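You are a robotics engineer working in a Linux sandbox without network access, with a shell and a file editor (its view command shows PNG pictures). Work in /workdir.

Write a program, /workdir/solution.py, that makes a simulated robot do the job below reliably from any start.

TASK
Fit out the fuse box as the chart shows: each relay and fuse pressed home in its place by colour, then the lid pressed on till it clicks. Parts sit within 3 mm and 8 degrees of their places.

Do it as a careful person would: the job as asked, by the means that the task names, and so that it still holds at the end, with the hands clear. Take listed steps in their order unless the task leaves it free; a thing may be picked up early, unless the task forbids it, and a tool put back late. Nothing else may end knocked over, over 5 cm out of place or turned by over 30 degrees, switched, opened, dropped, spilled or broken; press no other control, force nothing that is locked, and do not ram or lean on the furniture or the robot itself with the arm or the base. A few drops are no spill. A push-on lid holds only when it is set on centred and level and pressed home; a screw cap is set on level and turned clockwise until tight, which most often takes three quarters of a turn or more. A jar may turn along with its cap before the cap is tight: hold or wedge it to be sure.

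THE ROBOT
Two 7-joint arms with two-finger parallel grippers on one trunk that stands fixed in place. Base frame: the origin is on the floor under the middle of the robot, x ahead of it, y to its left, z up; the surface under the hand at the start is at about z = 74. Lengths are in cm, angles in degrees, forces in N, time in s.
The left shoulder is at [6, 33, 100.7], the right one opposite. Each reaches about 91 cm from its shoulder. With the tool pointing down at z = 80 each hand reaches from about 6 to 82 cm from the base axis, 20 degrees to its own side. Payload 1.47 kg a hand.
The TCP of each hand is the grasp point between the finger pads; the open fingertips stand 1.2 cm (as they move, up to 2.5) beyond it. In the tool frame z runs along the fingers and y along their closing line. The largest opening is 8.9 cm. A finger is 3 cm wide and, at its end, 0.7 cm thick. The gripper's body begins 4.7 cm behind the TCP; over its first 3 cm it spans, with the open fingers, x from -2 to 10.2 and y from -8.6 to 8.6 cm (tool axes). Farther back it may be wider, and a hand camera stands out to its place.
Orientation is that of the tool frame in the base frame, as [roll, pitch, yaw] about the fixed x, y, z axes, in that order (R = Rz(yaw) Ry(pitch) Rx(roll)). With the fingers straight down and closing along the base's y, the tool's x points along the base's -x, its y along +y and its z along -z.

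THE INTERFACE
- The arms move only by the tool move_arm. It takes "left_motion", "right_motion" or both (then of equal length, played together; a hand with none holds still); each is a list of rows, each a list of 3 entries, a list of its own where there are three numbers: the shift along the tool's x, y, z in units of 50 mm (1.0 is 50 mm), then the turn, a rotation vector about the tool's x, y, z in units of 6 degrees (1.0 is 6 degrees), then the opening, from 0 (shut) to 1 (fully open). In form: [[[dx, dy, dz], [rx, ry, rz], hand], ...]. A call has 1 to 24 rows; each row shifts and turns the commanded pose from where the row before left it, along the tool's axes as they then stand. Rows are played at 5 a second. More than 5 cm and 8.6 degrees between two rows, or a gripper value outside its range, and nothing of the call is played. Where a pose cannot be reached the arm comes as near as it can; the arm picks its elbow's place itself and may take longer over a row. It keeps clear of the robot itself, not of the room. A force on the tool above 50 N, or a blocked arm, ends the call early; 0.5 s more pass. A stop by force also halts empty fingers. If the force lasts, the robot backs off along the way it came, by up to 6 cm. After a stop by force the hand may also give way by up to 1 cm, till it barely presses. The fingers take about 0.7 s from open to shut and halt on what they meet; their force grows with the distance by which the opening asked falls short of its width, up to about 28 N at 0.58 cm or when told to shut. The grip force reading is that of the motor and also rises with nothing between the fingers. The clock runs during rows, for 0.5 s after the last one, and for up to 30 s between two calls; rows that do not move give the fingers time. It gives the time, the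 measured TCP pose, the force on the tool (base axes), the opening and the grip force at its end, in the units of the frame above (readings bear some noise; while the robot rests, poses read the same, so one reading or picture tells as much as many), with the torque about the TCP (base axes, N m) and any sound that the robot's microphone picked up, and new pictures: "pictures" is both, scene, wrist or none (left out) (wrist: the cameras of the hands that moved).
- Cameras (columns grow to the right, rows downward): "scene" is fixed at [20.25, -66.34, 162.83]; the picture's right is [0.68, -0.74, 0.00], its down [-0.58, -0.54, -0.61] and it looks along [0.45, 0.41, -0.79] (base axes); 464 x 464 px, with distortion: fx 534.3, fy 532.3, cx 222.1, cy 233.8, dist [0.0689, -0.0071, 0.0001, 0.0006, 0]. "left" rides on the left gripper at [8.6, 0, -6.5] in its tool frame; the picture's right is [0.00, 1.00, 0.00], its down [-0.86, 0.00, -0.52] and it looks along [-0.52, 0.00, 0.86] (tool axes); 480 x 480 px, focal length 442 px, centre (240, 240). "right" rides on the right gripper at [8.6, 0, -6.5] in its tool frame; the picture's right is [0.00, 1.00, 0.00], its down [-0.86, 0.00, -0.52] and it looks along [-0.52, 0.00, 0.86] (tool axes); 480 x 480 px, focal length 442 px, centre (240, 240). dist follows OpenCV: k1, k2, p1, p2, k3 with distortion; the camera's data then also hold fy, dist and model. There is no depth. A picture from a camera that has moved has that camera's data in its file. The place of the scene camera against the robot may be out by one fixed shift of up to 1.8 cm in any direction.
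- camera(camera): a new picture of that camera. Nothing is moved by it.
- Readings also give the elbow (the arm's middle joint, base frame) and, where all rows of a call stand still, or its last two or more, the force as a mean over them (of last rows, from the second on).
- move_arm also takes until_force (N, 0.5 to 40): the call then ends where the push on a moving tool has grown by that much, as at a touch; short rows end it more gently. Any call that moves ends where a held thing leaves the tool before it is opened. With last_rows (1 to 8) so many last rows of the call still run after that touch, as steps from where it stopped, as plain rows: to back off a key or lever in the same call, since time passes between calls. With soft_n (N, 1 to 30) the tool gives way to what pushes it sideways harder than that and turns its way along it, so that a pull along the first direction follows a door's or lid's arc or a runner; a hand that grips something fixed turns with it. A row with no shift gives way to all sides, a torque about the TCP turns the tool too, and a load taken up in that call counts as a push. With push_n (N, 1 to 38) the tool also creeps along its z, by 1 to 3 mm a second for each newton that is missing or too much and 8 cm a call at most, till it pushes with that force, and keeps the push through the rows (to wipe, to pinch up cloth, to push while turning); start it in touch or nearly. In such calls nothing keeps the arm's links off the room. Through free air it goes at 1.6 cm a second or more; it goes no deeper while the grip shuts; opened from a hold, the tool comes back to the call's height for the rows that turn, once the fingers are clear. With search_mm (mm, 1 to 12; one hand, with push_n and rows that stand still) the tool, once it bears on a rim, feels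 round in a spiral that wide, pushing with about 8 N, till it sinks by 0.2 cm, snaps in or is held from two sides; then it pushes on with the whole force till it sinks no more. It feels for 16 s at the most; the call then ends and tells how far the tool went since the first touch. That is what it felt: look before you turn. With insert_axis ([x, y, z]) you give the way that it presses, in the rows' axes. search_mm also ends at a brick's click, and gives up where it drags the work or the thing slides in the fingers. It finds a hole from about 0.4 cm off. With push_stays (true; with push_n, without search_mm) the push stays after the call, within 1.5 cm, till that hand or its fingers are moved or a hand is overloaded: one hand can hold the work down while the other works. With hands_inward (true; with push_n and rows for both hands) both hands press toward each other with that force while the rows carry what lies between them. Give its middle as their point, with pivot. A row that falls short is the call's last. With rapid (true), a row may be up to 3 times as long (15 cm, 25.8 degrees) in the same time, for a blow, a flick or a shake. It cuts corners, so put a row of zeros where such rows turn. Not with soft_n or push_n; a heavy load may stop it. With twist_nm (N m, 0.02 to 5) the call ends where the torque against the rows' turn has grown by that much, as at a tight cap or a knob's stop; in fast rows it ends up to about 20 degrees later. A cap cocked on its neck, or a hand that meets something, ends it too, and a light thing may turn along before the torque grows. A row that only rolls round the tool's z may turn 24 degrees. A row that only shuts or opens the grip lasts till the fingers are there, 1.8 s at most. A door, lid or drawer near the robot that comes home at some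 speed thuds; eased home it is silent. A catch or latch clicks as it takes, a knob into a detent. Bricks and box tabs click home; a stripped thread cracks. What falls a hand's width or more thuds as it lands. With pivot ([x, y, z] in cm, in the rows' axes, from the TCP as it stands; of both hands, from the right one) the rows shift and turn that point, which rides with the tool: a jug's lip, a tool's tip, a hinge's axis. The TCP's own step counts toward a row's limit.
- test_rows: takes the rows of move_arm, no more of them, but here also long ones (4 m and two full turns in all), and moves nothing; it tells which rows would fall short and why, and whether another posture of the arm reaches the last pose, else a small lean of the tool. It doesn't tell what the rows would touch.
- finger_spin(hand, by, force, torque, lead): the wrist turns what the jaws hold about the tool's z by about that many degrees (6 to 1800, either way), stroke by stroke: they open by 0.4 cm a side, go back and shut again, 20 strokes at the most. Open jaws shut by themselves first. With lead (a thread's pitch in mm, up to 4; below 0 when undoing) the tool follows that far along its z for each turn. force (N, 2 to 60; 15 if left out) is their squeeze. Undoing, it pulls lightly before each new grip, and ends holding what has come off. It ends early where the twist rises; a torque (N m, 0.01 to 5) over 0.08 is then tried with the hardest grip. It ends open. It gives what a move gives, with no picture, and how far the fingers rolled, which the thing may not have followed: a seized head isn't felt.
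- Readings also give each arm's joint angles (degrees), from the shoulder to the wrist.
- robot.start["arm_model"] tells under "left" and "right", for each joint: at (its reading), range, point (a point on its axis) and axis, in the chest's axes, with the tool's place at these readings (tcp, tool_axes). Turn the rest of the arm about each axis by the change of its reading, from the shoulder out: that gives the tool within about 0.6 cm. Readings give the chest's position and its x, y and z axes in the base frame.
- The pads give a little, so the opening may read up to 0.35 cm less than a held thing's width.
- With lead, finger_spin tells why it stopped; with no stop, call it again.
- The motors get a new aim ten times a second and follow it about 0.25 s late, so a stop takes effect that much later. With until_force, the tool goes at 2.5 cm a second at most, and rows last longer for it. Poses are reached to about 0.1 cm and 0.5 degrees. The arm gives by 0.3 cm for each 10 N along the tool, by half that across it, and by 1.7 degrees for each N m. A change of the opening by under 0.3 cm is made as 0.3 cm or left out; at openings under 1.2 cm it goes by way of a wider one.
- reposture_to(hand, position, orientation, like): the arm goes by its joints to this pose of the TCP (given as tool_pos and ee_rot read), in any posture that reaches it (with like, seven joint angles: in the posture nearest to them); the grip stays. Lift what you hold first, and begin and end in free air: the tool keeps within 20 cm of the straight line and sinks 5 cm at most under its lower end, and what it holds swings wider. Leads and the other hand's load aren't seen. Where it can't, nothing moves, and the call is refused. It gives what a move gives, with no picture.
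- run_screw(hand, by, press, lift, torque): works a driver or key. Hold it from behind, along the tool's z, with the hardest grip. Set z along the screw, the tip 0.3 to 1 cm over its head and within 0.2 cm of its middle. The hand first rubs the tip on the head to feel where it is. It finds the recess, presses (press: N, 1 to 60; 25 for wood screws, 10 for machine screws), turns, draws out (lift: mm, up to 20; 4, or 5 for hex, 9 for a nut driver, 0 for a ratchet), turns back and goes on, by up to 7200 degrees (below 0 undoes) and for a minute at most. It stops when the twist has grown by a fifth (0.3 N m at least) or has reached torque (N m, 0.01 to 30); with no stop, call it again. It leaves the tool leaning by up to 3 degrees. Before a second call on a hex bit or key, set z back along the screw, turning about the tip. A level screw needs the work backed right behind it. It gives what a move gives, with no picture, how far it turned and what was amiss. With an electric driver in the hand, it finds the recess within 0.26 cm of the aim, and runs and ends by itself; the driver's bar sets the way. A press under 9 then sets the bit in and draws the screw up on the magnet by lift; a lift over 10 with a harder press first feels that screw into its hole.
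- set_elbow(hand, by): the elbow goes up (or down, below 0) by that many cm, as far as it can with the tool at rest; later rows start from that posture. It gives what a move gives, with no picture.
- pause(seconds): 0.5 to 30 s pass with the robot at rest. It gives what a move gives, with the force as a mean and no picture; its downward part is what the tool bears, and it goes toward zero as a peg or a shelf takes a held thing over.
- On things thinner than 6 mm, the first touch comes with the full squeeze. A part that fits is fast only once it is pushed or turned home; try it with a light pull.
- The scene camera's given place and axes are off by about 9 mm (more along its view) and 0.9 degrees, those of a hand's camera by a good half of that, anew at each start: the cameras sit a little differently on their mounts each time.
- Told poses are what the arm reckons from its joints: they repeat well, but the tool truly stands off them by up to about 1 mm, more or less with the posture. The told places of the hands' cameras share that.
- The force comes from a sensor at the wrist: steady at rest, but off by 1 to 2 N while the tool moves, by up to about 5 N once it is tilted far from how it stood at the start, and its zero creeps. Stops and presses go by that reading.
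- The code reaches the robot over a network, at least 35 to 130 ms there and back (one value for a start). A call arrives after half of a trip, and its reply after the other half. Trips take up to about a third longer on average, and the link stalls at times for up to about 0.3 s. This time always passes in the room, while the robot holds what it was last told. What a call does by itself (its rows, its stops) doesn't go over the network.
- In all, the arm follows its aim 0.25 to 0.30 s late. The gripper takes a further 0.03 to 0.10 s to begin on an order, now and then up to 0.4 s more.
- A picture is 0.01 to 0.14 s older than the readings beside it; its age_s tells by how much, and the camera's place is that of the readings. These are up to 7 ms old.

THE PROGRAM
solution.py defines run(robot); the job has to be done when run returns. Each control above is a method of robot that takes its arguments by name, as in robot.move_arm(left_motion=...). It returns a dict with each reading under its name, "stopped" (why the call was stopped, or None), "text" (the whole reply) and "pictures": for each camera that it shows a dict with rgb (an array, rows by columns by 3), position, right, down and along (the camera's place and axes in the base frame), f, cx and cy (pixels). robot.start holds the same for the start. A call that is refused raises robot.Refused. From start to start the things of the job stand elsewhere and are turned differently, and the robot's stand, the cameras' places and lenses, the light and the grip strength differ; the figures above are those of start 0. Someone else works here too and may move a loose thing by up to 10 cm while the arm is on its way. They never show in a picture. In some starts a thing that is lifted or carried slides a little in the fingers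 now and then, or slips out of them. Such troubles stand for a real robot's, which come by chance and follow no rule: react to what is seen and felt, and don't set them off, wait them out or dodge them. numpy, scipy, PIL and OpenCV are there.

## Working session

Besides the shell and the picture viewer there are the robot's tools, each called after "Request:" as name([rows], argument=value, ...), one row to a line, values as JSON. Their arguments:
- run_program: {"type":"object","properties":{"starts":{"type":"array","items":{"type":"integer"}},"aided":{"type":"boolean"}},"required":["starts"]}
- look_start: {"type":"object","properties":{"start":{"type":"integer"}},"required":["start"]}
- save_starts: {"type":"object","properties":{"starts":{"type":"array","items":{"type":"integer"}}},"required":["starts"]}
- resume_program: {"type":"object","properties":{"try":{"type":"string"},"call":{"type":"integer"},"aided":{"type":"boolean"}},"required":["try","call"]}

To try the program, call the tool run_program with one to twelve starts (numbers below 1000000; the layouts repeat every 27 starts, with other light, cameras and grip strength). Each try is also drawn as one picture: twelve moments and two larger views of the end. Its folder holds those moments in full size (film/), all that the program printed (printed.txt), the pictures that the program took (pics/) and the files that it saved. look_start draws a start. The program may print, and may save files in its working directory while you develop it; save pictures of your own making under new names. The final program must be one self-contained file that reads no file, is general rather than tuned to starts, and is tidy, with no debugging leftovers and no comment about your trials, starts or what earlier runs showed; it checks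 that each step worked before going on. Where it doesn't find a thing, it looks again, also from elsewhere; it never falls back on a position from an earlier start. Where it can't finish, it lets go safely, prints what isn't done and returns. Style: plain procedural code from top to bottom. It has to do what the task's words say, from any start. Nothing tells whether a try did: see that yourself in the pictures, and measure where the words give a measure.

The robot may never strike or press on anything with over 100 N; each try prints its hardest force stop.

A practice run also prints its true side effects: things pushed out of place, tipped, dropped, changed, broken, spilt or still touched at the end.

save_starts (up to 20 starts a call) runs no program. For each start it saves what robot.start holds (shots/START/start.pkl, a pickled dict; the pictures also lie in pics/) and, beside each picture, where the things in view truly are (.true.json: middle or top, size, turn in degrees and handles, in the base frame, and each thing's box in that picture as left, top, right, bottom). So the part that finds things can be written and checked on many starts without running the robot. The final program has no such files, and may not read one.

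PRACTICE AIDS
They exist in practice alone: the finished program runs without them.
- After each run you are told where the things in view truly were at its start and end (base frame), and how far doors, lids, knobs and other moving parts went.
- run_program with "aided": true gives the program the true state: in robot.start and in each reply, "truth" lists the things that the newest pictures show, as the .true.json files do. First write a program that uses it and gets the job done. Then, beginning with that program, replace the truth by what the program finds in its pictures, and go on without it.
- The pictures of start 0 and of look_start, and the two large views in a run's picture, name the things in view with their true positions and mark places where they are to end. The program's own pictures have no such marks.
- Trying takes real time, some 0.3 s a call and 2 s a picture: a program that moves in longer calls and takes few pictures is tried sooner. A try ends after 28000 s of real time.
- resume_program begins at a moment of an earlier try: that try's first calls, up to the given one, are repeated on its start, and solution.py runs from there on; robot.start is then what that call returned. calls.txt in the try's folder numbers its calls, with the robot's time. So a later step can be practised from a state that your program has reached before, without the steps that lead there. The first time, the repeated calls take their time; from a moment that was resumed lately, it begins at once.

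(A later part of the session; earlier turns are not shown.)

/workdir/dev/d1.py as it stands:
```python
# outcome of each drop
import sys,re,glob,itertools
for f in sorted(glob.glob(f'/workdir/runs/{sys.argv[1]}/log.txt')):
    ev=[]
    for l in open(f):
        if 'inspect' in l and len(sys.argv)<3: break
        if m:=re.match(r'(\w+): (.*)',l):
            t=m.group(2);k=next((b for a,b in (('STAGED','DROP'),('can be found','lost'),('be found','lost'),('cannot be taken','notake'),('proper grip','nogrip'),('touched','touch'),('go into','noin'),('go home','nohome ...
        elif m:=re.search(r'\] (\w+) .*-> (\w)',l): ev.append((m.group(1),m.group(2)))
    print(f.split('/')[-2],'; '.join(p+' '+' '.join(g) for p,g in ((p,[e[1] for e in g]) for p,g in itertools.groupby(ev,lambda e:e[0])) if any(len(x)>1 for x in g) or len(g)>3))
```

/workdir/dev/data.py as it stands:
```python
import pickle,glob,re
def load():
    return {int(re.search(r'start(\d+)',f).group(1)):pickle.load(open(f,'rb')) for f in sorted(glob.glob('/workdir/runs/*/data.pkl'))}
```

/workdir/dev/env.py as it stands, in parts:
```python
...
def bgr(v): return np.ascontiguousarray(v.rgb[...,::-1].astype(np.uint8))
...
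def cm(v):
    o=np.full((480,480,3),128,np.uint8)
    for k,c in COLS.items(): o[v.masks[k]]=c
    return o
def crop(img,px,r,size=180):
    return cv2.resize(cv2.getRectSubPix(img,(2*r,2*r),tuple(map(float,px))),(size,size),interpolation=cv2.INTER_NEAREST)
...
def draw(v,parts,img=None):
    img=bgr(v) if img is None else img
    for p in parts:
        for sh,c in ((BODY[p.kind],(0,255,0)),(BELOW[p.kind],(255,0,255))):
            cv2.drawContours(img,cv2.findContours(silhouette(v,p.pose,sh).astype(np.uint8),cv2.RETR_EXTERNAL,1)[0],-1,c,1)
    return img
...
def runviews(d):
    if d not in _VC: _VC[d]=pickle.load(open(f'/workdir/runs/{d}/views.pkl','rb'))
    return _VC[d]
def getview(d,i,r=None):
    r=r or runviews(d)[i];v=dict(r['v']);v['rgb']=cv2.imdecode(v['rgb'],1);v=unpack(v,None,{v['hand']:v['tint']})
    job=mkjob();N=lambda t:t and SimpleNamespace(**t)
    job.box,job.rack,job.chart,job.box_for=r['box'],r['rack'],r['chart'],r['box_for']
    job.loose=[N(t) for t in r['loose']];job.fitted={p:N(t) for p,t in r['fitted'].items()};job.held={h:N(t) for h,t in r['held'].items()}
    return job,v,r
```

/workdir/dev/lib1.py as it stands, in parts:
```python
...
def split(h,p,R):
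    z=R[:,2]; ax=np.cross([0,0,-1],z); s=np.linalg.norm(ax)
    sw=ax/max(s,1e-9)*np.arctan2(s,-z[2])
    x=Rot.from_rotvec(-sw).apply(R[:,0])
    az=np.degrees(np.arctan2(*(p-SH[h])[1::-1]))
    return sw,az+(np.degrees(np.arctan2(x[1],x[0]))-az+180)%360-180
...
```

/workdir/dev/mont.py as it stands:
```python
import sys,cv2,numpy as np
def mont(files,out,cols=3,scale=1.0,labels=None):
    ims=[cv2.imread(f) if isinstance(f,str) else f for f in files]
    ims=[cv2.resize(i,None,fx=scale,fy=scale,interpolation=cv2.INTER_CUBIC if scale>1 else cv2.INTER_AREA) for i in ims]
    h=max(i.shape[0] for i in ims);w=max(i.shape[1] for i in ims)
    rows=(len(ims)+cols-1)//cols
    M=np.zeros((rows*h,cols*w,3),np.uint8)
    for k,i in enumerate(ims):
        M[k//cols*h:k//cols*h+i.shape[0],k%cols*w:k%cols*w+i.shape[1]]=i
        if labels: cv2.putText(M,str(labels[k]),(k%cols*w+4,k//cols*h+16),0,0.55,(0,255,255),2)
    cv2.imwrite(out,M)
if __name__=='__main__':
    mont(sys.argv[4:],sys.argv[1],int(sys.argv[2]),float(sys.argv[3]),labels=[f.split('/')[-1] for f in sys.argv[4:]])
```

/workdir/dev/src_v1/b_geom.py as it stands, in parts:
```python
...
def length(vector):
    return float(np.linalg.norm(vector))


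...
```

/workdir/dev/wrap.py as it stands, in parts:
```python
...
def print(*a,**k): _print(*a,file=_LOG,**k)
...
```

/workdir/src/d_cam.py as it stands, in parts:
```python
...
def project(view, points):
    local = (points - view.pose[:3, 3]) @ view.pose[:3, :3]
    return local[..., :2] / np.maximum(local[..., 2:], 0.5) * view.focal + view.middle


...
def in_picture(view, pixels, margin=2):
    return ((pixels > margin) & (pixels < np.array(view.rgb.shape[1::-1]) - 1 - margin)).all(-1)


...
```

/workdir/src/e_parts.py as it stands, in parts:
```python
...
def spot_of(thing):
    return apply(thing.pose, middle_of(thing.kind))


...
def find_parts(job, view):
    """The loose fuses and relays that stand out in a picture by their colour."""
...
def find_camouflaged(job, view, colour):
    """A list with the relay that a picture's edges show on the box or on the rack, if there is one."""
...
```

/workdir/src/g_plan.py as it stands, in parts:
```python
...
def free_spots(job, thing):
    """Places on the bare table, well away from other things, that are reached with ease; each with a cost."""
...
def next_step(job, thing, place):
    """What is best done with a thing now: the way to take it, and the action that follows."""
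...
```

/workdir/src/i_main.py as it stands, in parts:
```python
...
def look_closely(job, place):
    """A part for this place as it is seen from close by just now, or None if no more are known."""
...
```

Request:
run_program(starts=[2,5,7,10,13,15,18,21], aided=true)

```text
start 2: the program ran to its end; ended at 1930 s after 1045 calls; force stops 1, the hardest at 50 N; side effects: none; picture: runs/018_start2/film.png
truly, at the start (base frame, cm): green fuse middle [54.2, 8.5, 76.1], turned 90.0 degrees; blue fuse middle [58.8, 4.9, 76.1], turned 90.0 degrees; yellow fuse middle [56.8, 20.8, 74.4], turned 93.0 degrees; red fuse middle [58.8, 8.5, 76.1], turned 90.0 degrees; orange fuse middle [43.3, -16.1, 74.4], turned -118.0 degrees; orange fuse middle [75.1, 8.5, 74.4], turned -126.0 degrees; green fuse middle [54.2, 4.9, 76.1], turned 90.0 degrees; blue fuse middle [57.6, -5.0, 74.6], turned 100.0 degrees; yellow fuse middle [54.2, 12.1, 76.1], turned 90.0 degrees; black relay middle [68.3, 4.5, 75.4], turned -45.0 degrees; grey relay middle [81.7, 19.8, 75.4], turned -78.0 degrees; white relay middle [72.5, -0.9, 75.4], turned -1.0 degrees; brown relay middle [72.8, 15.8, 75.4], turned 100.0 degrees; fuse box lid middle [68.5, -47.9, 77.1], turned 163.0 degrees; purple fuse middle [58.8, 12.1, 76.1], turned 90.0 degrees
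truly, at the end (base frame, cm): green fuse middle [62.6, -18.2, 78.9], turned 90.0 degrees; blue fuse middle [58.6, -16.4, 78.9], turned 90.0 degrees; yellow fuse middle [58.6, -20.0, 78.9], turned 90.0 degrees; red fuse middle [58.6, -23.6, 78.9], turned 90.0 degrees; orange fuse middle [58.6, -27.2, 78.9], turned 90.0 degrees; orange fuse middle [62.6, -14.6, 78.9], turned 90.0 degrees; green fuse middle [58.7, 1.4, 76.1], turned 90.0 degrees; blue fuse middle [62.6, -21.8, 78.9], turned 90.0 degrees; yellow fuse middle [62.6, -25.4, 78.9], turned 90.0 degrees; black relay middle [67.2, -12.5, 79.2], turned 90.0 degrees; grey relay middle [67.2, -17.5, 79.2], turned 90.0 degrees; white relay middle [67.2, -22.5, 79.2], turned 90.0 degrees; brown relay middle [67.2, -27.5, 79.2], turned 90.0 degrees; fuse box lid middle [68.5, -47.9, 77.1], turned 163.0 degrees; purple fuse middle [58.8, 12.1, 76.1], turned 90.0 degrees
fitted 12 real 2124 cpu 343

start 5: the program ran to its end; ended at 1681 s after 839 calls; force stops 0; side effects: none; picture: runs/018_start5/film.png
truly, at the start (base frame, cm): green fuse middle [59.2, 3.5, 76.1], turned 90.0 degrees; blue fuse middle [63.8, -0.1, 76.1], turned 90.0 degrees; yellow fuse middle [59.2, 10.7, 76.1], turned 90.0 degrees; red fuse middle [69.6, 1.4, 74.4], turned -74.0 degrees; orange fuse middle [58.9, -12.5, 74.8], turned 170.0 degrees; orange fuse middle [63.8, 10.7, 76.1], turned 90.0 degrees; green fuse middle [50.3, -12.8, 74.4], turned -73.0 degrees; blue fuse middle [53.4, -20.3, 74.4], turned 130.0 degrees; yellow fuse middle [42.2, 4.0, 74.4], turned 166.0 degrees; black relay middle [76.5, -0.8, 75.4], turned -26.0 degrees; grey relay middle [70.8, 10.3, 75.4], turned 57.0 degrees;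 white relay middle [76.2, -7.3, 75.4], turned 119.0 degrees; brown relay middle [81.7, 8.9, 75.4], turned 51.0 degrees; fuse box lid middle [78.7, -54.0, 77.1], turned -114.0 degrees; purple fuse middle [63.8, 7.1, 76.1], turned 90.0 degrees
truly, at the end (base frame, cm): green fuse middle [63.6, -17.8, 78.9], turned -90.0 degrees; blue fuse middle [67.6, -26.8, 78.9], turned 90.0 degrees; yellow fuse middle [67.6, -30.4, 78.9], turned -90.0 degrees; red fuse middle [71.2, -19.6, 80.1], turned -96.0 degrees; orange fuse middle [67.6, -19.6, 78.9], turned 90.0 degrees; orange fuse middle [63.6, -32.2, 78.9], turned 90.0 degrees; green fuse middle [67.6, -23.2, 78.9], turned 90.0 degrees; blue fuse middle [63.6, -21.4, 78.9], turned -90.0 degrees; yellow fuse middle [63.6, -25.0, 78.9], turned 90.0 degrees; black relay middle [72.2, -17.5, 79.2], turned 90.0 degrees; grey relay middle [72.1, -22.5, 79.3], turned 90.0 degrees; white relay middle [72.2, -27.5, 79.2], turned 90.0 degrees; brown relay middle [72.2, -32.5, 79.2], turned 90.0 degrees; fuse box lid middle [78.7, -54.0, 77.1], turned -114.0 degrees
fitted 12 real 1920 cpu 303

start 7: the program ran to its end; ended at 1545 s after 745 calls; force stops 0; side effects: none; picture: runs/018_start7/film.png
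truly, at the start (base frame, cm): green fuse middle [44.2, 3.2, 74.4], turned 117.0 degrees; blue fuse middle [58.8, 14.9, 76.1], turned 90.0 degrees; yellow fuse middle [54.2, 25.7, 76.1], turned 90.0 degrees; red fuse middle [68.5, 16.3, 74.4], turned 16.0 degrees; orange fuse middle [48.8, -6.3, 74.4], turned -176.0 degrees; orange fuse middle [66.7, 28.7, 74.4], turned 142.0 degrees; green fuse middle [50.9, 0.3, 74.4], turned -40.0 degrees; blue fuse middle [61.2, 4.1, 75.0], turned 28.0 degrees; yellow fuse middle [54.2, 22.1, 76.1], turned 90.0 degrees; black relay middle [80.0, 4.5, 75.4], turned 56.0 degrees; grey relay middle [68.3, 22.9, 75.9], turned 83.0 degrees; white relay middle [81.4, -3.0, 75.4], turned -5.0 degrees; brown relay middle [73.0, 9.7, 75.4], turned 158.0 degrees; fuse box lid middle [58.1, -41.6, 77.1], turned -166.0 degrees; purple fuse middle [58.8, 22.1, 76.1], turned 90.0 degrees
truly, at the end (base frame, cm): green fuse middle [62.6, -8.2, 78.9], turned 90.0 degrees; blue fuse middle [62.6, -11.8, 78.9], turned 90.0 degrees; red fuse middle [51.6, -34.7, 75.5], turned -80.0 degrees; orange fuse middle [58.6, -17.2, 78.9], turned 90.0 degrees; orange fuse middle [62.6, -4.6, 78.9], turned 90.0 degrees; blue fuse middle [58.6, -6.4, 78.9], turned -90.0 degrees; yellow fuse middle [63.5, -14.5, 78.8], turned -88.0 degrees; black relay middle [67.1, -2.5, 79.3], turned 90.0 degrees; white relay middle [67.2, -12.5, 79.2], turned 91.0 degrees; brown relay middle [67.2, -17.5, 79.2], turned 91.0 degrees; fuse box lid middle [58.1, -41.6, 77.1], turned -166.0 degrees
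fitted 9 real 1887 cpu 320

start 10: the program ran to its end; ended at 2175 s after 964 calls; force stops 0; side effects: none; picture: runs/018_start10/film.png
truly, at the start (base frame, cm): green fuse middle [54.2, 8.5, 76.1], turned 90.0 degrees; blue fuse middle [58.8, 4.9, 76.1], turned 90.0 degrees; yellow fuse middle [66.6, 10.7, 74.4], turned -162.0 degrees; red fuse middle [58.8, 8.5, 76.1], turned 90.0 degrees; orange fuse middle [45.6, -10.3, 74.4], turned 21.0 degrees; orange fuse middle [56.0, 20.7, 74.4], turned -96.0 degrees; green fuse middle [54.2, 4.9, 76.1], turned 90.0 degrees; blue fuse middle [65.3, -0.7, 74.4], turned -172.0 degrees; yellow fuse middle [35.5, -3.5, 74.4], turned -61.0 degrees; black relay middle [75.3, -6.0, 75.4], turned -92.0 degrees; grey relay middle [79.1, 25.5, 75.4], turned 8.0 degrees; white relay middle [72.4, 0.5, 75.4], turned -24.0 degrees; brown relay middle [72.7, 14.6, 75.4], turned -71.0 degrees; fuse box lid middle [60.2, -56.9, 77.1], turned 103.0 degrees; purple fuse middle [58.8, 12.1, 76.1], turned 90.0 degrees
truly, at the end (base frame, cm): green fuse middle [62.6, -18.2, 78.9], turned 90.0 degrees; yellow fuse middle [62.6, -25.4, 78.9], turned -90.0 degrees; red fuse middle [58.6, -23.6, 78.9], turned -90.0 degrees; orange fuse middle [62.6, -14.6, 78.9], turned 90.0 degrees; orange fuse middle [58.6, -27.2, 78.9], turned 90.0 degrees; blue fuse middle [62.6, -21.8, 78.9], turned 90.0 degrees; black relay middle [67.2, -12.5, 79.2], turned 90.0 degrees; grey relay middle [61.0, 10.3, 77.1], turned 88.0 degrees; white relay middle [67.2, -22.5, 79.2], turned 90.0 degrees; brown relay middle [67.2, -27.5, 79.2], turned 90.0 degrees; fuse box lid middle [60.2, -56.9, 77.1], turned 103.0 degrees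; purple fuse middle [60.5, 12.2, 76.2], turned 90.0 degrees
fitted 12 real 2663 cpu 614

start 13: the program ran to its end; ended at 1812 s after 871 calls; force stops 0; side effects: none; picture: runs/018_start13/film.png
truly, at the start (base frame, cm): green fuse middle [54.2, 13.5, 76.1], turned 90.0 degrees; blue fuse middle [67.0, 6.0, 74.4], turned 149.0 degrees; yellow fuse middle [54.2, 20.7, 76.1], turned 90.0 degrees; red fuse middle [58.8, 13.5, 76.1], turned 90.0 degrees; orange fuse middle [54.2, 6.3, 76.1], turned 90.0 degrees; orange fuse middle [62.1, 27.3, 74.4], turned 148.0 degrees; green fuse middle [54.2, 9.9, 76.1], turned 90.0 degrees; blue fuse middle [58.8, 6.3, 76.1], turned 90.0 degrees; yellow fuse middle [54.2, 17.1, 76.1], turned 90.0 degrees; black relay middle [74.7, 4.9, 75.4], turned 103.0 degrees; grey relay middle [82.5, 14.9, 75.4], turned 142.0 degrees; white relay middle [79.4, -12.5, 75.4], turned 142.0 degrees; brown relay middle [66.5, 13.9, 75.4], turned -168.0 degrees; fuse box lid middle [65.0, -48.2, 77.1], turned -156.0 degrees; purple fuse middle [58.8, 17.1, 76.1], turned 90.0 degrees
truly, at the end (base frame, cm): yellow fuse middle [62.6, -20.4, 78.9], turned -90.0 degrees; red fuse middle [58.6, -18.6, 78.9], turned 90.0 degrees; orange fuse middle [62.6, -9.6, 78.9], turned 90.0 degrees; orange fuse middle [58.6, -22.2, 78.9], turned 90.0 degrees; green fuse middle [62.6, -13.2, 78.9], turned 90.0 degrees; blue fuse middle [62.6, -16.8, 78.9], turned 90.0 degrees; black relay middle [67.2, -7.5, 79.2], turned 90.0 degrees; grey relay middle [56.9, 19.7, 77.1], turned 76.0 degrees; white relay middle [67.1, -17.5, 79.3], turned 90.0 degrees; brown relay middle [67.2, -22.5, 79.2], turned 90.0 degrees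; fuse box lid middle [65.0, -48.2, 77.1], turned -156.0 degrees; purple fuse middle [59.7, 17.2, 76.1], turned 90.0 degrees
fitted 12 real 2064 cpu 314

start 15: the program ran to its end; ended at 1539 s after 784 calls; force stops 0; side effects: none; picture: runs/018_start15/film.png
truly, at the start (base frame, cm): green fuse middle [54.2, 8.5, 76.1], turned 90.0 degrees; blue fuse middle [58.8, 4.9, 76.1], turned 90.0 degrees; yellow fuse middle [65.7, 20.0, 74.4], turned -59.0 degrees; red fuse middle [58.8, 8.5, 76.1], turned 90.0 degrees; orange fuse middle [54.2, 1.3, 76.1], turned 90.0 degrees; orange fuse middle [56.3, 25.5, 74.4], turned -58.0 degrees; green fuse middle [41.5, -0.5, 74.4], turned -180.0 degrees; blue fuse middle [58.8, 1.3, 76.1], turned 90.0 degrees; yellow fuse middle [46.6, 13.1, 74.4], turned 165.0 degrees; black relay middle [75.7, 0.5, 75.4], turned 92.0 degrees; grey relay middle [67.8, 27.3, 75.4], turned 171.0 degrees; white relay middle [68.2, 2.5, 75.4], turned 52.0 degrees; brown relay middle [66.5, 13.9, 75.4], turned 167.0 degrees; fuse box lid middle [58.1, -59.3, 77.1], turned 75.0 degrees; purple fuse middle [58.8, 12.1, 76.1], turned 90.0 degrees
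truly, at the end (base frame, cm): green fuse middle [58.6, -12.8, 78.9], turned 90.0 degrees; blue fuse middle [58.6, -16.4, 78.9], turned 90.0 degrees; orange fuse middle [62.6, -14.6, 78.9], turned 90.0 degrees; green fuse middle [62.6, -18.2, 78.9], turned 90.0 degrees; yellow fuse middle [58.6, -20.0, 78.9], turned 90.0 degrees; black relay middle [67.2, -12.5, 79.2], turned 90.0 degrees; fuse box lid middle [63.0, -20.0, 80.3], turned -90.0 degrees; purple fuse middle [58.8, 12.1, 76.1], turned 90.0 degrees
fitted 14 real 1680 cpu 246

start 18: the program ran to its end; ended at 1765 s after 856 calls; force stops 0; side effects: fb fuse10 tipped; fb fuse10 was pushed out of place; picture: runs/018_start18/film.png
truly, at the start (base frame, cm): green fuse middle [59.2, 13.5, 76.1], turned 90.0 degrees; blue fuse middle [63.8, 9.9, 76.1], turned 90.0 degrees; yellow fuse middle [60.0, 26.2, 74.4], turned 83.0 degrees; red fuse middle [63.8, 13.5, 76.1], turned 90.0 degrees; orange fuse middle [48.0, -3.8, 74.4], turned 63.0 degrees; orange fuse middle [63.8, 20.7, 76.1], turned 90.0 degrees; green fuse middle [48.5, 9.9, 74.4], turned 34.0 degrees; blue fuse middle [65.0, -1.3, 75.0], turned 119.0 degrees; yellow fuse middle [51.2, 17.9, 74.4], turned 2.0 degrees; black relay middle [76.4, 10.0, 75.4], turned 35.0 degrees; grey relay middle [70.7, 31.1, 75.4], turned -65.0 degrees; white relay middle [82.0, 2.4, 75.4], turned 50.0 degrees; brown relay middle [72.3, 18.1, 75.4], turned -81.0 degrees; fuse box lid middle [67.0, -48.3, 77.1], turned -122.0 degrees; purple fuse middle [63.8, 17.1, 76.1], turned 90.0 degrees
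truly, at the end (base frame, cm): green fuse middle [67.6, -13.2, 78.9], turned 90.0 degrees; blue fuse middle [63.6, -11.4, 78.9], turned -90.0 degrees; yellow fuse middle [67.6, -20.4, 78.9], turned 90.0 degrees; red fuse middle [63.6, -18.6, 78.9], turned -90.0 degrees; orange fuse middle [63.6, -22.2, 78.9], turned 90.0 degrees; orange fuse middle [67.6, -9.6, 78.9], turned 90.0 degrees; green fuse middle [63.6, -7.8, 78.9], turned 90.0 degrees; blue fuse middle [67.6, -16.8, 78.9], turned 90.0 degrees; yellow fuse middle [63.6, -15.0, 78.9], turned 90.0 degrees; black relay middle [72.2, -7.5, 79.2], turned 90.0 degrees; grey relay middle [58.1, 19.1, 77.1], turned -113.0 degrees; white relay middle [72.2, -17.5, 79.2], turned 90.0 degrees; brown relay middle [72.2, -22.5, 79.2], turned 90.0 degrees; fuse box lid middle [67.0, -48.3, 77.1], turned -122.0 degrees
fitted 12 real 2225 cpu 435

start 21: the program ran to its end; ended at 1456 s after 724 calls; force stops 0; side effects: none; picture: runs/018_start21/film.png
truly, at the start (base frame, cm): green fuse middle [45.0, 1.5, 74.4], turned 173.0 degrees; blue fuse middle [68.0, -1.1, 74.4], turned -2.0 degrees; yellow fuse middle [40.3, 0.7, 74.4], turned -93.0 degrees; red fuse middle [63.8, 3.5, 76.1], turned 90.0 degrees; orange fuse middle [52.6, -12.7, 74.4], turned -138.0 degrees; orange fuse middle [62.1, 15.3, 74.4], turned -69.0 degrees; green fuse middle [55.3, -0.7, 74.4], turned 1.0 degrees; blue fuse middle [61.2, -9.0, 74.4], turned -105.0 degrees; yellow fuse middle [47.7, 12.3, 74.4], turned 34.0 degrees; black relay middle [72.3, -2.3, 75.4], turned -100.0 degrees; grey relay middle [85.0, 3.8, 75.4], turned -48.0 degrees; white relay middle [80.2, -10.0, 75.4], turned 73.0 degrees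; brown relay middle [78.1, 10.3, 75.4], turned 61.0 degrees; fuse box lid middle [58.9, -61.5, 77.1], turned 106.0 degrees; purple fuse middle [63.8, 7.1, 76.1], turned 90.0 degrees
truly, at the end (base frame, cm): green fuse middle [67.6, -23.2, 78.9], turned 90.0 degrees; blue fuse middle [67.6, -26.8, 78.9], turned -90.0 degrees; yellow fuse middle [67.6, -30.4, 78.9], turned 90.0 degrees; red fuse middle [67.1, -24.8, 79.6], turned 90.0 degrees; orange fuse middle [67.6, -19.6, 78.9], turned 90.0 degrees; orange fuse middle [63.6, -32.2, 78.9], turned 90.0 degrees; green fuse middle [63.6, -17.8, 78.9], turned 90.0 degrees; yellow fuse middle [63.6, -25.0, 78.9], turned 90.0 degrees; black relay middle [72.2, -17.4, 79.2], turned 90.0 degrees; grey relay middle [72.1, -22.5, 79.2], turned 90.0 degrees; white relay middle [72.2, -27.5, 79.2], turned 90.0 degrees; brown relay middle [72.3, -32.5, 79.2], turned 90.0 degrees; fuse box lid middle [58.9, -61.5, 77.1], turned 106.0 degrees
fitted 12 real 1688 cpu 248
```

```bash
cd /workdir/dev && head -2 /tmp/t5.txt; python d1.py '018_*' | cut -c1-260
```

```text
2229 31.816771438999922
Counter({('grey', 'pose'): 19, ('black', 'pose'): 16, ('grey', 'ok'): 11, ('grey', 'empty'): 10, ('black', 'missed'): 4, ('black', 'false'): 3, ('grey', 'missed'): 3, ('black', 'ok'): 2, ('black', 'empty'): 1})
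018_start10 R1 s DROP s f; R2 s DROP s touch notake lost given up; R3 s DROP s f; R4 s DROP s f; F7 f DROP s touch s touch s touch s touch s touch; F9 h DROP s h; F1 s touch s touch s touch s touch s nogrip s nogrip; F2 f DROP s h; F4 f touch f touch f touch f
018_start13 R1 s DROP s f; R2 s DROP notake notake given up; R3 s DROP s f; R4 s DROP s f; F7 f DROP s h; F9 f DROP s h; F1 f touch f nohome f nohome f nohome f nohome s h; F2 h DROP s s h; F4 f DROP s s SLIP h
018_start15 R1 s DROP s f; R2 s DROP s f; R3 s DROP s f; R4 s s nogrip s DROP s f; F7 f DROP h; F9 h DROP s h; F2 f DROP s SLIP h; F4 f DROP s h
018_start18 R1 s DROP s f; R2 s DROP lost lost given up; R3 s DROP s s s f; R4 s DROP s s f; F8 s nogrip s touch s h; F9 h DROP h; F2 f DROP s h; F4 f DROP h
018_start2 R1 s DROP s s f; R2 s nogrip s nogrip s DROP s s f; R3 s DROP s f; R4 s DROP s f; F7 f DROP f; F9 f DROP s nogrip s nogrip s nogrip s h; F1 lost lost given up; F2 f touch f DROP s touch s h; F4 f DROP s h
018_start21 R1 s DROP s f; R2 s DROP f; R3 s DROP s f; R4 s DROP s s f; F7 h DROP s h; F9 h DROP s h; F2 s DROP s h; F4 f DROP notake notake given up
018_start5 R1 s f DROP s f; R2 s DROP s s f; R3 s DROP s s s f; R4 s DROP s s f; F7 f DROP h nogrip s h; F9 f DROP s h; F2 h DROP s h; F4 s h DROP notake notake given up
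018_start7 R1 s DROP s f; R2 f DROP notake notake given up; R3 s noway s f; R4 s s DROP s f; F7 h DROP s h nogrip h; F9 f DROP notake notake given up; F2 s DROP s nogrip s h; F3 notake notake given up; F4 h DROP lost lost given up
```

```bash
cd /workdir/dev && cat > fv.py <<'E'
# fv.py pattern: close-look views before each 'cannot be taken'/'can be found' (first per place)
from env import *
import re
I=[];L=[]
for d in sorted(glob.glob('/workdir/runs/'+sys.argv[1])):
    d=d.split('/')[-1];V=runviews(d);seen=set();last=0
    for l in open(f'/workdir/runs/{d}/log.txt'):
        if m:=re.search(r' v(\d+)',l): last=int(m[1])
        if ('cannot be taken' in l or 'can be found' in l) and l[:2] not in seen:
            seen.add(l[:2]);i=last+1;job,v,r=getview(d,i);P=find_parts(job,v)
            if 'grey' in l or 'white' in l or 'black' in l: P+=find_camouflaged(job,v,'black' if 'black' in l else 'grey')
            print(d,i,l.strip(),[(p.colour,p.rest,spot_of(p)) for p in P if length(project(v,spot_of(p))-240)<110])
            v.rgb=np.clip(255*(v.rgb/255)**.7,0,255);I.append(draw(v,P));L.append(f'{d[-7:]}:{i} {l[:2]}')
mont(I,'/workdir/v/a.png',4,.7,L)
E
python fv.py '018_*' | cut -c1-250
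```

```text
018_start10 30 R2: the grey relay cannot be taken as it lies [('green', 'upright', array([54.1 ,  8.51, 76.78])), ('blue', 'upright', array([58.7 ,  4.91, 76.78])), ('red', 'upright', array([58.69,  8.01, 76.78])), ('purple', 'upright', array([58.78,
018_start13 29 R2: the grey relay cannot be taken as it lies [('green', 'upright', array([53.33, 13.12, 76.78])), ('yellow', 'upright', array([54.11, 20.64, 76.78])), ('yellow', 'upright', array([53.28, 17.35, 76.78])), ('red', 'upright', array([58.9
018_start18 29 R2: no grey relay can be found []
018_start2 79 F1: no green fuse can be found [('blue', 'upright', array([58.76,  4.9 , 76.78]))]
018_start21 60 F4: the red fuse cannot be taken as it lies [('red', 'upright', array([ 67.13, -24.73,  79.52]))]
018_start5 74 F4: the red fuse cannot be taken as it lies [('red', 'upright', array([ 71.25, -19.61,  79.52]))]
018_start7 29 R2: the grey relay cannot be taken as it lies [('grey', 'flat', array([56.92, 15.18, 77.1 ]))]
018_start7 50 F9: the yellow fuse cannot be taken as it lies [('yellow', 'flat', array([ 63.51, -13.84,  78.85]))]
018_start7 58 F3: the yellow fuse cannot be taken as it lies [('yellow', 'flat', array([ 63.51, -13.86,  78.85]))]
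018_start7 61 F4: no red fuse can be found [('yellow', 'flat', array([ 63.51, -13.83,  78.85]))]
```

View /workdir/v/a.png

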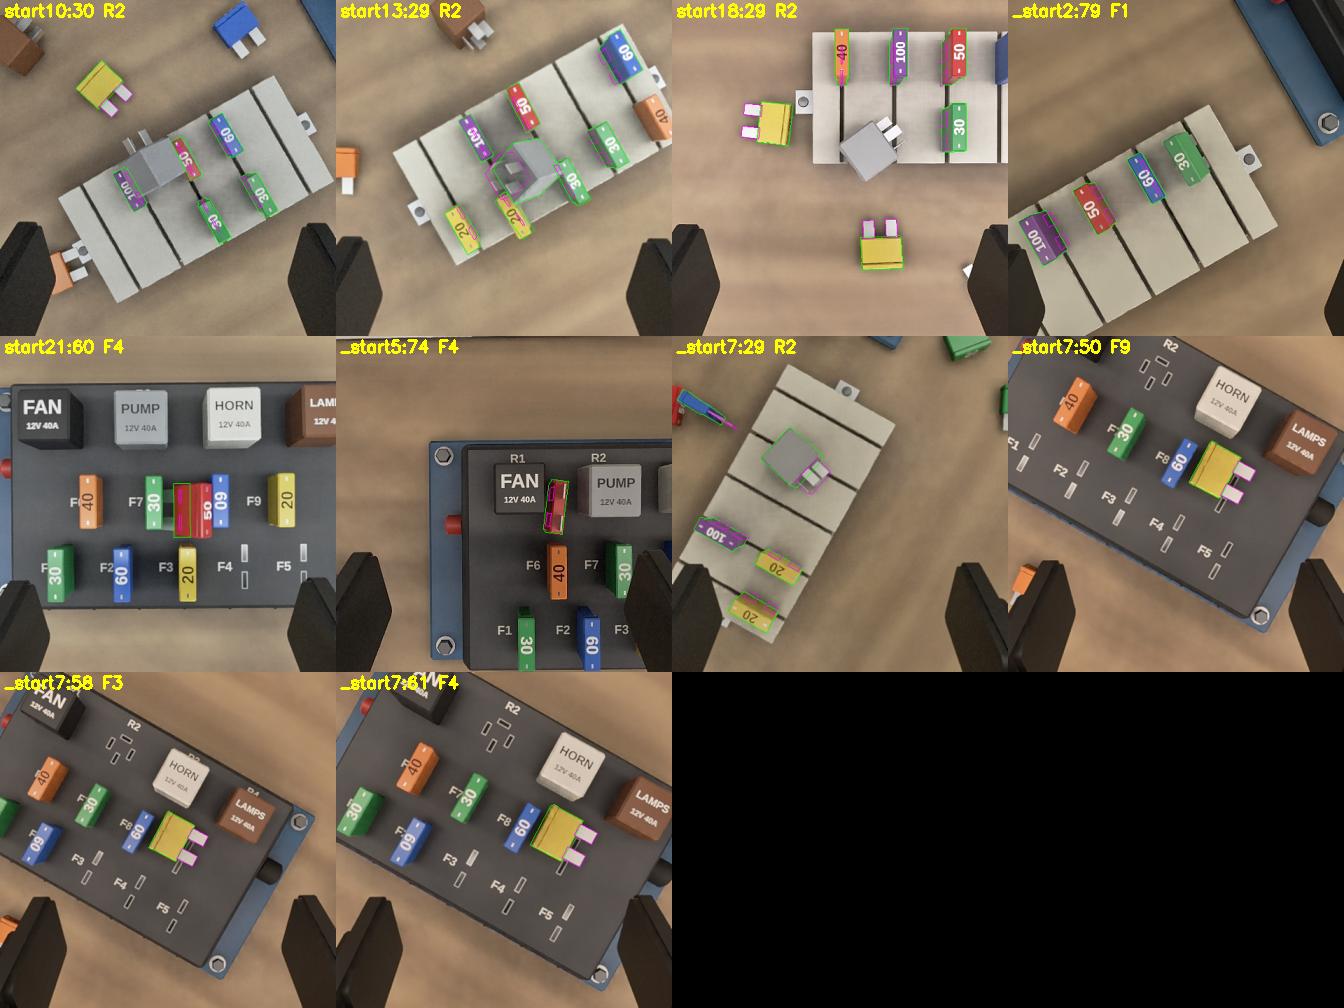

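```bash
cd /workdir/dev && cat > q9.py <<'E'
import glob,re
for f in sorted(glob.glob('/workdir/runs/01[4-8]*/log.txt')):
    L=open(f).read().split('\n')
    for i,l in enumerate(L):
        if 'slipped' in l:
            j=max(k for k in range(i) if '->' in L[k]);c=max(k for k in range(i) if 'closed' in L[k]);n=next((k for k in range(i,len(L)) if '->' in L[k]),i)
            g=lambda s:re.sub(r'true-est.*->|cost.*','',s)
            print(f.split('/')[-2],g(L[j]),'|',L[c][:11],L[i-1][:34],'|',g(L[n])[11:])
E
python q9.py | cut -c1-220
```

```text
016_start22 [557 c302] F6 orange flat [42.44  3.21 74.41]  hand_over left  | [585 c317]    File "solution.py", line 1212, i | etback(f"the {job.held[hand].kind} slipped out of the {hand} hand")
016_start22 [557 c302] F6 orange flat [42.44  3.21 74.41]  hand_over left  | [585 c317]      raise Setback(f"the {job.held[ | Setback: the fuse slipped out of the right hand
017_start19 [622 c330] R2 grey upside down [ 46.98 -17.76  75.27]  set_down left  | [646 c336]  [650 c338] refused reposture_to le | R2 grey upside down [37.6  -9.86 75.27]  -> set_down left 
017_start19 [1116 c539] R3 white upright [ 46.85 -17.91  76.43]  fit_in right  | [1124 c543] [1128 c545] refused reposture_to r |  R3 white flat [ 49.75 -15.51  75.4 ]  set_down right 
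017_start19 [2230 c1097] F2 blue flat [59.31  3.06 75.08]  set_down right  | [2251 c1103 [2255 c1105] refused reposture_to  | ] F2 blue flat [52.58  6.78 74.41]  hand_over left 
017_start19 [2276 c1118] F2 blue flat [52.58  6.78 74.41]  hand_over left  | [2284 c1122 [2294 c1129] refused reposture_to  | ] F2 blue flat [42.25  8.03 74.41]  hand_over left 
017_start19 [2411 c1195] F4 red upright [58.8  18.52 76.78]  fit_in left  | [2420 c1199 [2424 c1201] refused reposture_to  | ] F4 red on end [79.19  7.86 75.46]  set_down left 
017_start19 [2513 c1259] F4 red flat [79.05  7.04 74.41]  set_down left  | [2524 c1264 [2525 c1265] refused move_arm | ] F4 red flat [79.62  8.18 74.41]  set_down left 
017_start19 [2573 c1295] F4 red flat [ 46.9  -18.03  74.41]  hand_over left  | [2585 c1301 [2590 c1303] refused reposture_to  | ] F4 red flat [39.49  2.12 74.41]  hand_over left 
017_start19 [2999 c1506] F9 yellow flat [47.96 -1.46 74.41]  hand_over left  | [3023 c1517 [3025 c1519] refused move_arm | ] F9 yellow flat [40.62  1.67 74.41]  hand_over left 
017_start19 [3040 c1529] F9 yellow flat [40.62  1.67 74.41]  hand_over left  | [3049 c1533 [3051 c1534] refused move_arm | ] F9 yellow upside down [39.85  1.35 75.08]  set_down left 
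017_start19 [3796 c1901] F9 yellow flat [45.58  1.63 74.41]  hand_over left  | [3816 c1911 [3824 c1915] refused reposture_to  | ] F9 yellow flat [39.05 -9.68 74.41]  hand_over left 
017_start20 [1046 c546] F6 orange flat [48.13 -1.46 74.41]  hand_over left  | [1076 c559] [1093 c568] refused move_arm |  F6 orange flat [41.25 -2.2  74.41]  hand_over left 
017_start20 [2081 c1085] F6 orange flat [70.99 33.82 74.41]  hand_over left  | [2106 c1098 [2116 c1103] refused reposture_to  | ] F6 orange flat [48.75 -5.16 74.41]  hand_over left 
017_start3 [784 c431] R3 white flat [52.89 -2.88 75.4 ]  set_down left  | [804 c441]  [807 c443] refused reposture_to le | R3 white upside down [49.36  0.02 75.27]  set_down left 
017_start3 [2204 c1114] F2 blue flat [63.43  2.47 74.41]  set_down right  | [2226 c1122 [2226 c1122]     closed right 0.0  | ] F2 blue flat [61.9   2.63 74.41]  set_down left 
017_start3 [2236 c1128] F2 blue flat [61.9   2.63 74.41]  set_down left  | [2249 c1132 [2254 c1134] refused reposture_to  | ] F2 blue flat [44.64 11.85 74.41]  hand_over left 
017_start3 [2720 c1374] F6 orange flat [47.42 -1.19 74.41]  hand_over left  | [2728 c1378 [2733 c1380] refused reposture_to  | ] F6 orange flat [43.31  6.52 74.41]  hand_over left 
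017_start3 [2983 c1521] F6 orange flat [45.66  1.48 74.41]  hand_over left  | [3004 c1532 [3006 c1534] refused move_arm | ] F1 green flat [65.12 11.23 76.11]  set_down left 
017_start8 [579 c324] R3 white flat [ 78.19 -14.22  75.4 ]  set_down right  | [595 c333]  [599 c335] refused reposture_to ri | R4 brown flat [80.55  2.16 75.4 ]  set_down left 
017_start8 [1713 c900] F5 orange flat [49.08 -9.27 74.41]  hand_over left  | [1742 c913] [1750 c917] refused reposture_to r |  F5 orange flat [ 44.03 -16.84  74.41]  hand_over left 
018_start13 [1669 c795] F4 red on end [44.77 -0.13 75.46]  set_down right  | [1691 c800] [1691 c800]     closed right 0.0 2 |  F4 red flat [45.16 -1.78 74.41]  hand_over left 
018_start15 [1105 c543] F2 blue flat [59.32 -7.15 75.11]  set_down right  | [1120 c547] [1125 c551] refused reposture_to r |  F2 blue flat [ 38.84 -19.02  74.41]  hand_over left 
018_start15 [1421 c710] lid black upright [ 58.03 -59.09  79.3 ]  fit_in right  | [1433 c716] [1437 c718] refused reposture_to r |  lid black upright [ 60.46 -48.45  79.3 ]  fit_in right 
018_start15 [1481 c752] lid black upright [ 60.46 -48.45  79.3 ]  fit_in right  | [1491 c757] [1493 c758] refused move_arm |  lid black upright [ 60.17 -49.57  79.3 ]  fit_in right 
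```

```bash
cd /workdir/dev && cat > q10.py <<'E'
from env import *
import env
job,v,r=getview('018_start2',79)
ff=env.fit_fuse
def f(*a): x=ff(*a);print('  fuse',a[2],x.rest,x.score,x.share);return x
env.fit_fuse=f
print([(p.colour,p.rest) for p in find_parts(job,v)],v.tint)
I=[bgr(v),cm(v)]
job,v,r=getview('018_start7',30);print([(p.colour,p.rest,spot_of(p)) for p in job.loose])
V=runviews('018_start7')
for i in range(61,80):
    job,v,r=getview('018_start7',i);px=project(v,np.array([51.6,-34.7,75.5]))
    if in_picture(v,px): I.append(crop(bgr(v),px,80,480));print(i)
mont(I[:4],'/workdir/v/a.png',4,.7)
E
python q10.py | cut -c1-1200
```

```text
  fuse [255.91 225.16] flat 4.057469436428697 0.3466666666666667
  fuse [197.6  253.93] upright 4.845062998229512 0.8829787234042553
  fuse [123.67 296.29] upright 6.025008433739306 0.8961038961038961
  fuse [ 53.41 335.83] upright 4.142908965040582 0.7228915662650602
[('blue', 'upright'), ('red', 'upright'), ('purple', 'upright')] [0.24 0.35]
[('black', 'upright', array([ 58.5, -42. ,  79.3])), ('green', 'flat', array([50.5 ,  0.7 , 74.41])), ('green', 'flat', array([44.58,  2.72, 74.41])), ('orange', 'flat', array([49.46, -6.34, 74.41])), ('blue', 'flat', array([60.48,  3.82, 75.05])), ('yellow', 'upright', array([54.22, 25.7 , 76.78])), ('brown', 'flat', array([73.6 ,  9.54, 75.4 ])), ('white', 'flat', array([80.76, -3.02, 75.4 ])), ('red', 'flat', array([67.84, 16.1 , 74.41])), ('orange', 'flat', array([67.19, 28.25, 74.41])), ('blue', 'on end', array([64.86, 15.1 , 75.46])), ('yellow', 'upright', array([54.22, 22.08, 76.78])), ('purple', 'upright', array([58.82, 22.05, 76.78])), ('grey', 'flat', array([56.92, 15.18, 77.1 ]))]
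65
67
68
69
70
77
```

View /workdir/v/a.png

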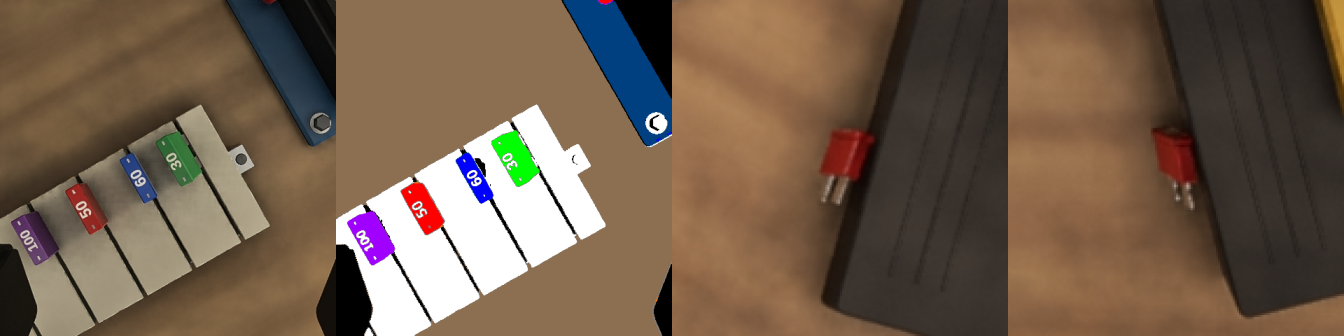

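```bash
cd /workdir/dev && cat > p1.py <<'E'
# p1.py run:view:place ...  plan offline from a close look
from env import *
import env,time
def fulljob(d,i):
    j,v,r=getview(d,i);J=pickle.load(open(f'/workdir/runs/{d}/jobs.pkl','rb'))
    k,b=[e for e in J if e[0]<=r['call']][-1];job=SimpleNamespace(**pickle.loads(b));job.loose=j.loose;job.fitted=j.fitted
    return job,v,k
if __name__=='__main__':
  for a in sys.argv[1:]:
    d,i,place=a.split(':');job,v,k=fulljob(d,int(i));env.look_at=lambda *a,**k:v;t0=time.time()
    th=look_closely(job,place)
    if not th: print(a,'not found');continue
    try: p,act=next_step(job,th,place);print(a,'k',k,th.rest,act.__name__,p.thing.colour,p.thing.kind,p.hand,round(p.cost,1),p.opening,round(time.time()-t0))
    except Setback as s: print(a,'k',k,th.rest,s,[(round(c,1),s[:2]) for c,s in free_spots(job,th)],round(time.time()-t0))
E
python p1.py 018_start7:29:R2 018_start7:50:F9 018_start21:60:F4 018_start5:74:F4 018_start10:30:R2 018_start13:29:R2; grep -n -B1 -A6 "R3 white" ../runs/018_start18/log.txt | cut -c1-170 | head -40
```

```text
018_start7:29:R2 k 163 flat set_down grey relay left 4.8 4.000000000000001 31
018_start7:50:F9 k 472 flat the yellow fuse cannot be taken as it lies [(0.6, array([41.,  0.])), (0.3, array([ 47., -18.])), (np.float64(0.5), array([45., 18.]))] 5
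018_start21:60:F4 k 664 upright the red fuse cannot be taken as it lies [(0.0, array([47.,  0.])), (0.3, array([ 47., -18.])), (0.3, array([47., 18.]))] 4
018_start5:74:F4 k 800 upright the red fuse cannot be taken as it lies [(0.0, array([47.,  0.])), (0.3, array([ 47., -18.])), (0.3, array([47., 18.]))] 4
018_start10:30:R2 not found
018_start13:29:R2 k 160 askew the grey relay cannot be taken as it lies [(0.2, array([45.,  0.])), (0.3, array([ 47., -18.])), (np.float64(0.6), array([45., 18.]))] 18
17-R2: given up
18:[648 c283] R3 white flat [81.6   1.95 75.4 ] true-est [0.02 0.01 0.  ] tilt 90 yaw 0 -> set_down right cost 4.0 tilt 35 open 4.0 cpu 7 v66 k280
19-[666 c289]     closed right 2.81 28.2 [-0.2, -0.6, -0.8]
20-R3: STAGED DROP
21:[709 c306] R3 white flat [62.02 16.06 77.1 ] true-est [-0.9   0.66 -0.  ] tilt 90 yaw -90 -> set_down left cost 5.5 tilt 50 open 3.4 cpu 2 v68 k299
22-[745 c312]     closed left 2.81 28.1 [-0.5, 0.3, 0.2]
23:[765 c324] R3 white upside down [41.09  2.08 75.27]  -> set_down left cost 4.6 tilt -35 open 4.0 cpu 13 v69 k321
24-[790 c330]     closed left 2.81 27.7 [0.0, 0.2, 0.3]
25:[811 c341] R3 white flat [ 46.92 -18.04  75.4 ] true-est [0.05 0.02 0.  ] tilt 90 yaw 90 -> set_down right cost 5.9 tilt -35 open 4.0 cpu 3 v70 k337
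26-[823 c345]     closed right 2.81 27.6 [-0.3, -0.4, -0.4]
27-[825 c347] refused reposture_to right [  4.   2.   8. 147.  73.  29.  60.] [ -15.   14.   10.  137.   68.   59. -145.] [ 46. -19.  82.] [ 47. -20.  82.]
28-[826 c349] refused reposture_to right [  4.  -5.   7. 148.  64.  32.  70.] [ -13.    8.    8.  137.   66.   62. -140.] [ 46. -19.  86.] [ 47. -20.  86.]
29-[839 c354]     move_arm {'until_force': 3} stopped in row 8 (right hand): the force on the tool changed by as muc | heard None F 1 []
30:[845 c359] R3 white upright [ 46.95 -18.08  76.43] true-est [ 0.05 -0.02  0.05] tilt 0 yaw 0 -> fit_in right cost 0.8 tilt -0 open 4.0 cpu 0 v71 k356
31-[855 c363]     closed right 2.81 28.2 [-0.4, -0.4, -0.1]
32-[873 c370]     move_arm {'push_n': 30, 'search_mm': 4} stopped in row 10 (right hand): it sank and bears again, or is held fr | heard snap F 2 [[0.03, 0.0, -0.81]]
33-[873 c370]     pushed [ 4.23 -2.53 -0.03] 2.81 [1.8, -0.7, -0.1]
34-[883 c376] R4 brown flat [72.31 18.65 75.4 ] true-est [-0.01  0.02  0.  ] tilt 90 yaw 1 -> set_down left cost 5.1 tilt 50 open 4.0 cpu 1 v72 k372
35-[897 c383]     closed left 2.81 28.0 [-0.3, 0.6, 0.5]
36-R4: STAGED DROP
```

```bash
cd /workdir/dev && grep -n "R2" ../runs/018_start7/log.txt | cut -c1-170 | head -5; python - <<'E'
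from env import *
V=runviews('018_start7')
for i in range(28,32): print(i,V[i]['call'],V[i]['where'][-4:],[(t['colour'],t['rest'],t['pose'][:3,3].round(1),t.get('doubt')) for t in V[i]['loose'] if length(t['pose'][:2,3]-(57,15))<5])
E
python p1.py 018_start7:30:R2
```

```text
16:[325 c150] R2 grey upright [68.22 22.85 76.43] true-est [0.08 0.05 0.05] tilt 0 yaw 0 -> fit_in left cost 0.9 tilt 10 open 4.0 cpu 0 v28 k146
18:R2: STAGED DROP
19:R2: the grey relay cannot be taken as it lies
20:R2: the grey relay cannot be taken as it lies
21:R2: given up
28 150 ['locate_part', 'look_closely', 'look_at', 'look_from'] [('blue', 'upright', array([58.8, 14.9, 75.7]), np.float64(43.2265955617206))]
29 166 ['locate_part', 'look_closely', 'look_at', 'look_from'] [('blue', 'upright', array([58.8, 14.9, 75.7]), np.float64(43.2265955617206)), ('grey', 'upright', array([53. , 16.2, 75.2]), inf)]
30 169 ['locate_part', 'look_closely', 'look_at', 'look_from'] [('grey', 'flat', array([55.7, 15.5, 77.1]), np.float64(74.50130987590813))]
31 172 ['locate_part', 'look_closely', 'look_at', 'look_from'] [('grey', 'askew', array([55.9, 15.9, 76.3]), np.float64(43.82936421895376))]
018_start7:30:R2 k 169 askew the grey relay cannot be taken as it lies [(np.float64(0.9), array([39., -4.])), (0.3, array([ 47., -18.])), (np.float64(0.5), array([45., 18.]))] 19
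```

```bash
cd /workdir/dev && grep -n -A9 "F1 green" ../runs/018_start13/log.txt | cut -c1-200 | head -42; grep -n -B3 -A3 " F 5[0-9]\|above 50\|50 N" ../runs/018_start2/log.txt | cut -c1-200
```

```text
69:[1044 c482] F1 green upright [53.4  13.08 76.78] true-est [-0.    0.32  0.06] tilt 8 yaw -1 -> fit_in left cost 0.7 tilt -0 open 2.1 cpu 0 v56 k478
70-[1052 c485]     move_arm {'until_force': 6} stopped in row 7 (left hand): the force on the tool changed by as much | heard None F 1 []
71-F1: the left hand touched something on its way
72:[1058 c489] F1 green upright [53.39 13.06 76.78] true-est [0.01 0.34 0.06] tilt 8 yaw 0 -> fit_in left cost 1.1 tilt -5 open 2.1 cpu 0 v57 k486
73-[1068 c493]     closed left 0.88 28.0 [0.5, 3.0, -0.1]
74-[1086 c497]     move_arm {'push_n': 30, 'search_mm': 4} stopped in row 10 (left hand): it sank and bears again, or is held fro | heard None F 1 [[0.55, 0.23, -0.95]]
75-[1086 c497]     pushed [-3.97  7.28  0.24] 0.88 [0.4, -0.4, 0.2]
76-[1105 c509]     pushed [-3.6   7.35 -0.07] 0.88 [1.9, -1.3, 3.9]
77-[1122 c518]     move_arm {'until_force': 8} None | heard None F 9 []
78-[1123 c519]     move_arm {'until_force': 4} stopped in row 3 (right hand): the force on the tool changed by as muc | heard None F 3 []
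79-[1126 c520]     tips False False
80-F1: the green fuse did not go home
81:[1130 c524] F1 green upright [57.83 -7.56 79.52] true-est [-0.43 -0.04  1.02] tilt 18 yaw -2 -> fit_in right cost 0.6 tilt 0 open 2.1 cpu 0 v58 k521
82-[1138 c528]     closed right 0.88 27.9 [-1.1, -2.5, -0.1]
83-[1157 c532]     move_arm {'push_n': 30, 'search_mm': 4} stopped in row 10 (right hand): it sank and bears again, or is held fr | heard None F 1 [[-0.78, 0.13, -0.57]]
84-[1157 c532]     pushed [-5.1   7.29 -0.13] 0.88 [0.6, -0.4, 0.4]
85-[1177 c544]     pushed [-5.02  7.21 -0.22] 0.85 [0.3, 0.2, 5.8]
86-[1187 c550]     move_arm {'until_force': 4} stopped in row 5 (right hand): the force on the tool changed by as muc | heard None F 1 []
87-[1189 c551]     tips False False
88-F1: the green fuse did not go home
89:[1194 c555] F1 green upright [57.85 -7.77 79.52] true-est [-0.45  0.07  1.02] tilt 17 yaw -0 -> fit_in right cost 1.1 tilt -5 open 2.1 cpu 0 v59 k552
90-[1207 c562]     closed right 0.88 28.0 [-0.3, 0.0, -0.2]
91-[1228 c568]     move_arm {'push_n': 30, 'search_mm': 4} stopped in row 10 (right hand): it sank and bears again, or is held fr | heard None F 1 [[-0.64, 0.09, -0.55]]
92-[1228 c568]     pushed [-5.04  7.27 -0.07] 0.88 [-0.5, -0.2, 1.3]
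93-[1248 c580]     pushed [-4.64  7.19 -0.39] 0.88 [1.8, 0.1, 4.3]
94-[1258 c586]     move_arm {'until_force': 4} stopped in row 5 (right hand): the force on the tool changed by as muc | heard None F 1 []
95-[1260 c587]     tips False False
96-F1: the green fuse did not go home
97:[1264 c591] F1 green upright [57.5  -7.84 79.52] true-est [-0.1   0.04  1.02] tilt 17 yaw -0 -> fit_in right cost 1.0 tilt -0 open 2.1 cpu 0 v60 k588
98-[1273 c595]     closed right 0.85 28.3 [-0.2, -0.2, -0.3]
99-[1298 c602]     pushed [-4.89  8.08  0.37] 0.85 [-4.5, -3.5, 9.2]
100-[1318 c614]     pushed [-6.33  7.58 -0.66] 0.85 [0.5, 0.1, 2.1]
101-[1330 c621]     tips False False
102-F1: the green fuse did not go home
103:[1341 c628] F1 green flat [ 57.07 -10.41  78.85] true-est [-0.    0.08 -0.01] tilt 87 yaw -0 -> set_down right cost 1.4 tilt -0 open 4.1 cpu 2 v62 k622
104-[1351 c632]     closed right 2.92 27.8 [-0.3, -0.2, -0.4]
105:[1370 c642] F1 green flat [44.99  0.02 74.41] true-est [ 0.   -0.    0.03] tilt 87 yaw -0 -> hand_over left cost 3.9 tilt 0 open 4.1 cpu 0 v63 k638
106-[1380 c646]     closed left 2.92 27.8 [0.9, 0.1, -0.2]
107-[1392 c652]     closed right 0.88 28.1 [-0.5, -0.4, -0.8]
108-[1407 c658]     move_arm {'push_n': 30, 'search_mm': 4} stopped in row 10 (right hand): it sank and bears again, or is held fr | heard snap F 1 [[-0.04, 0.01, -1.06]]
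109-[1407 c658]     pushed [-4.43  7.26 -0.1 ] 0.88 [-0.2, 0.1, -1.2]
110-[1416 c664] F2 blue flat [67.44  5.55 74.41] true-est [0.11 0.13 0.03] tilt 87 yaw -0 -> hand_over left cost 3.1 tilt 0 open 4.1 cpu 0 v64 k660
```

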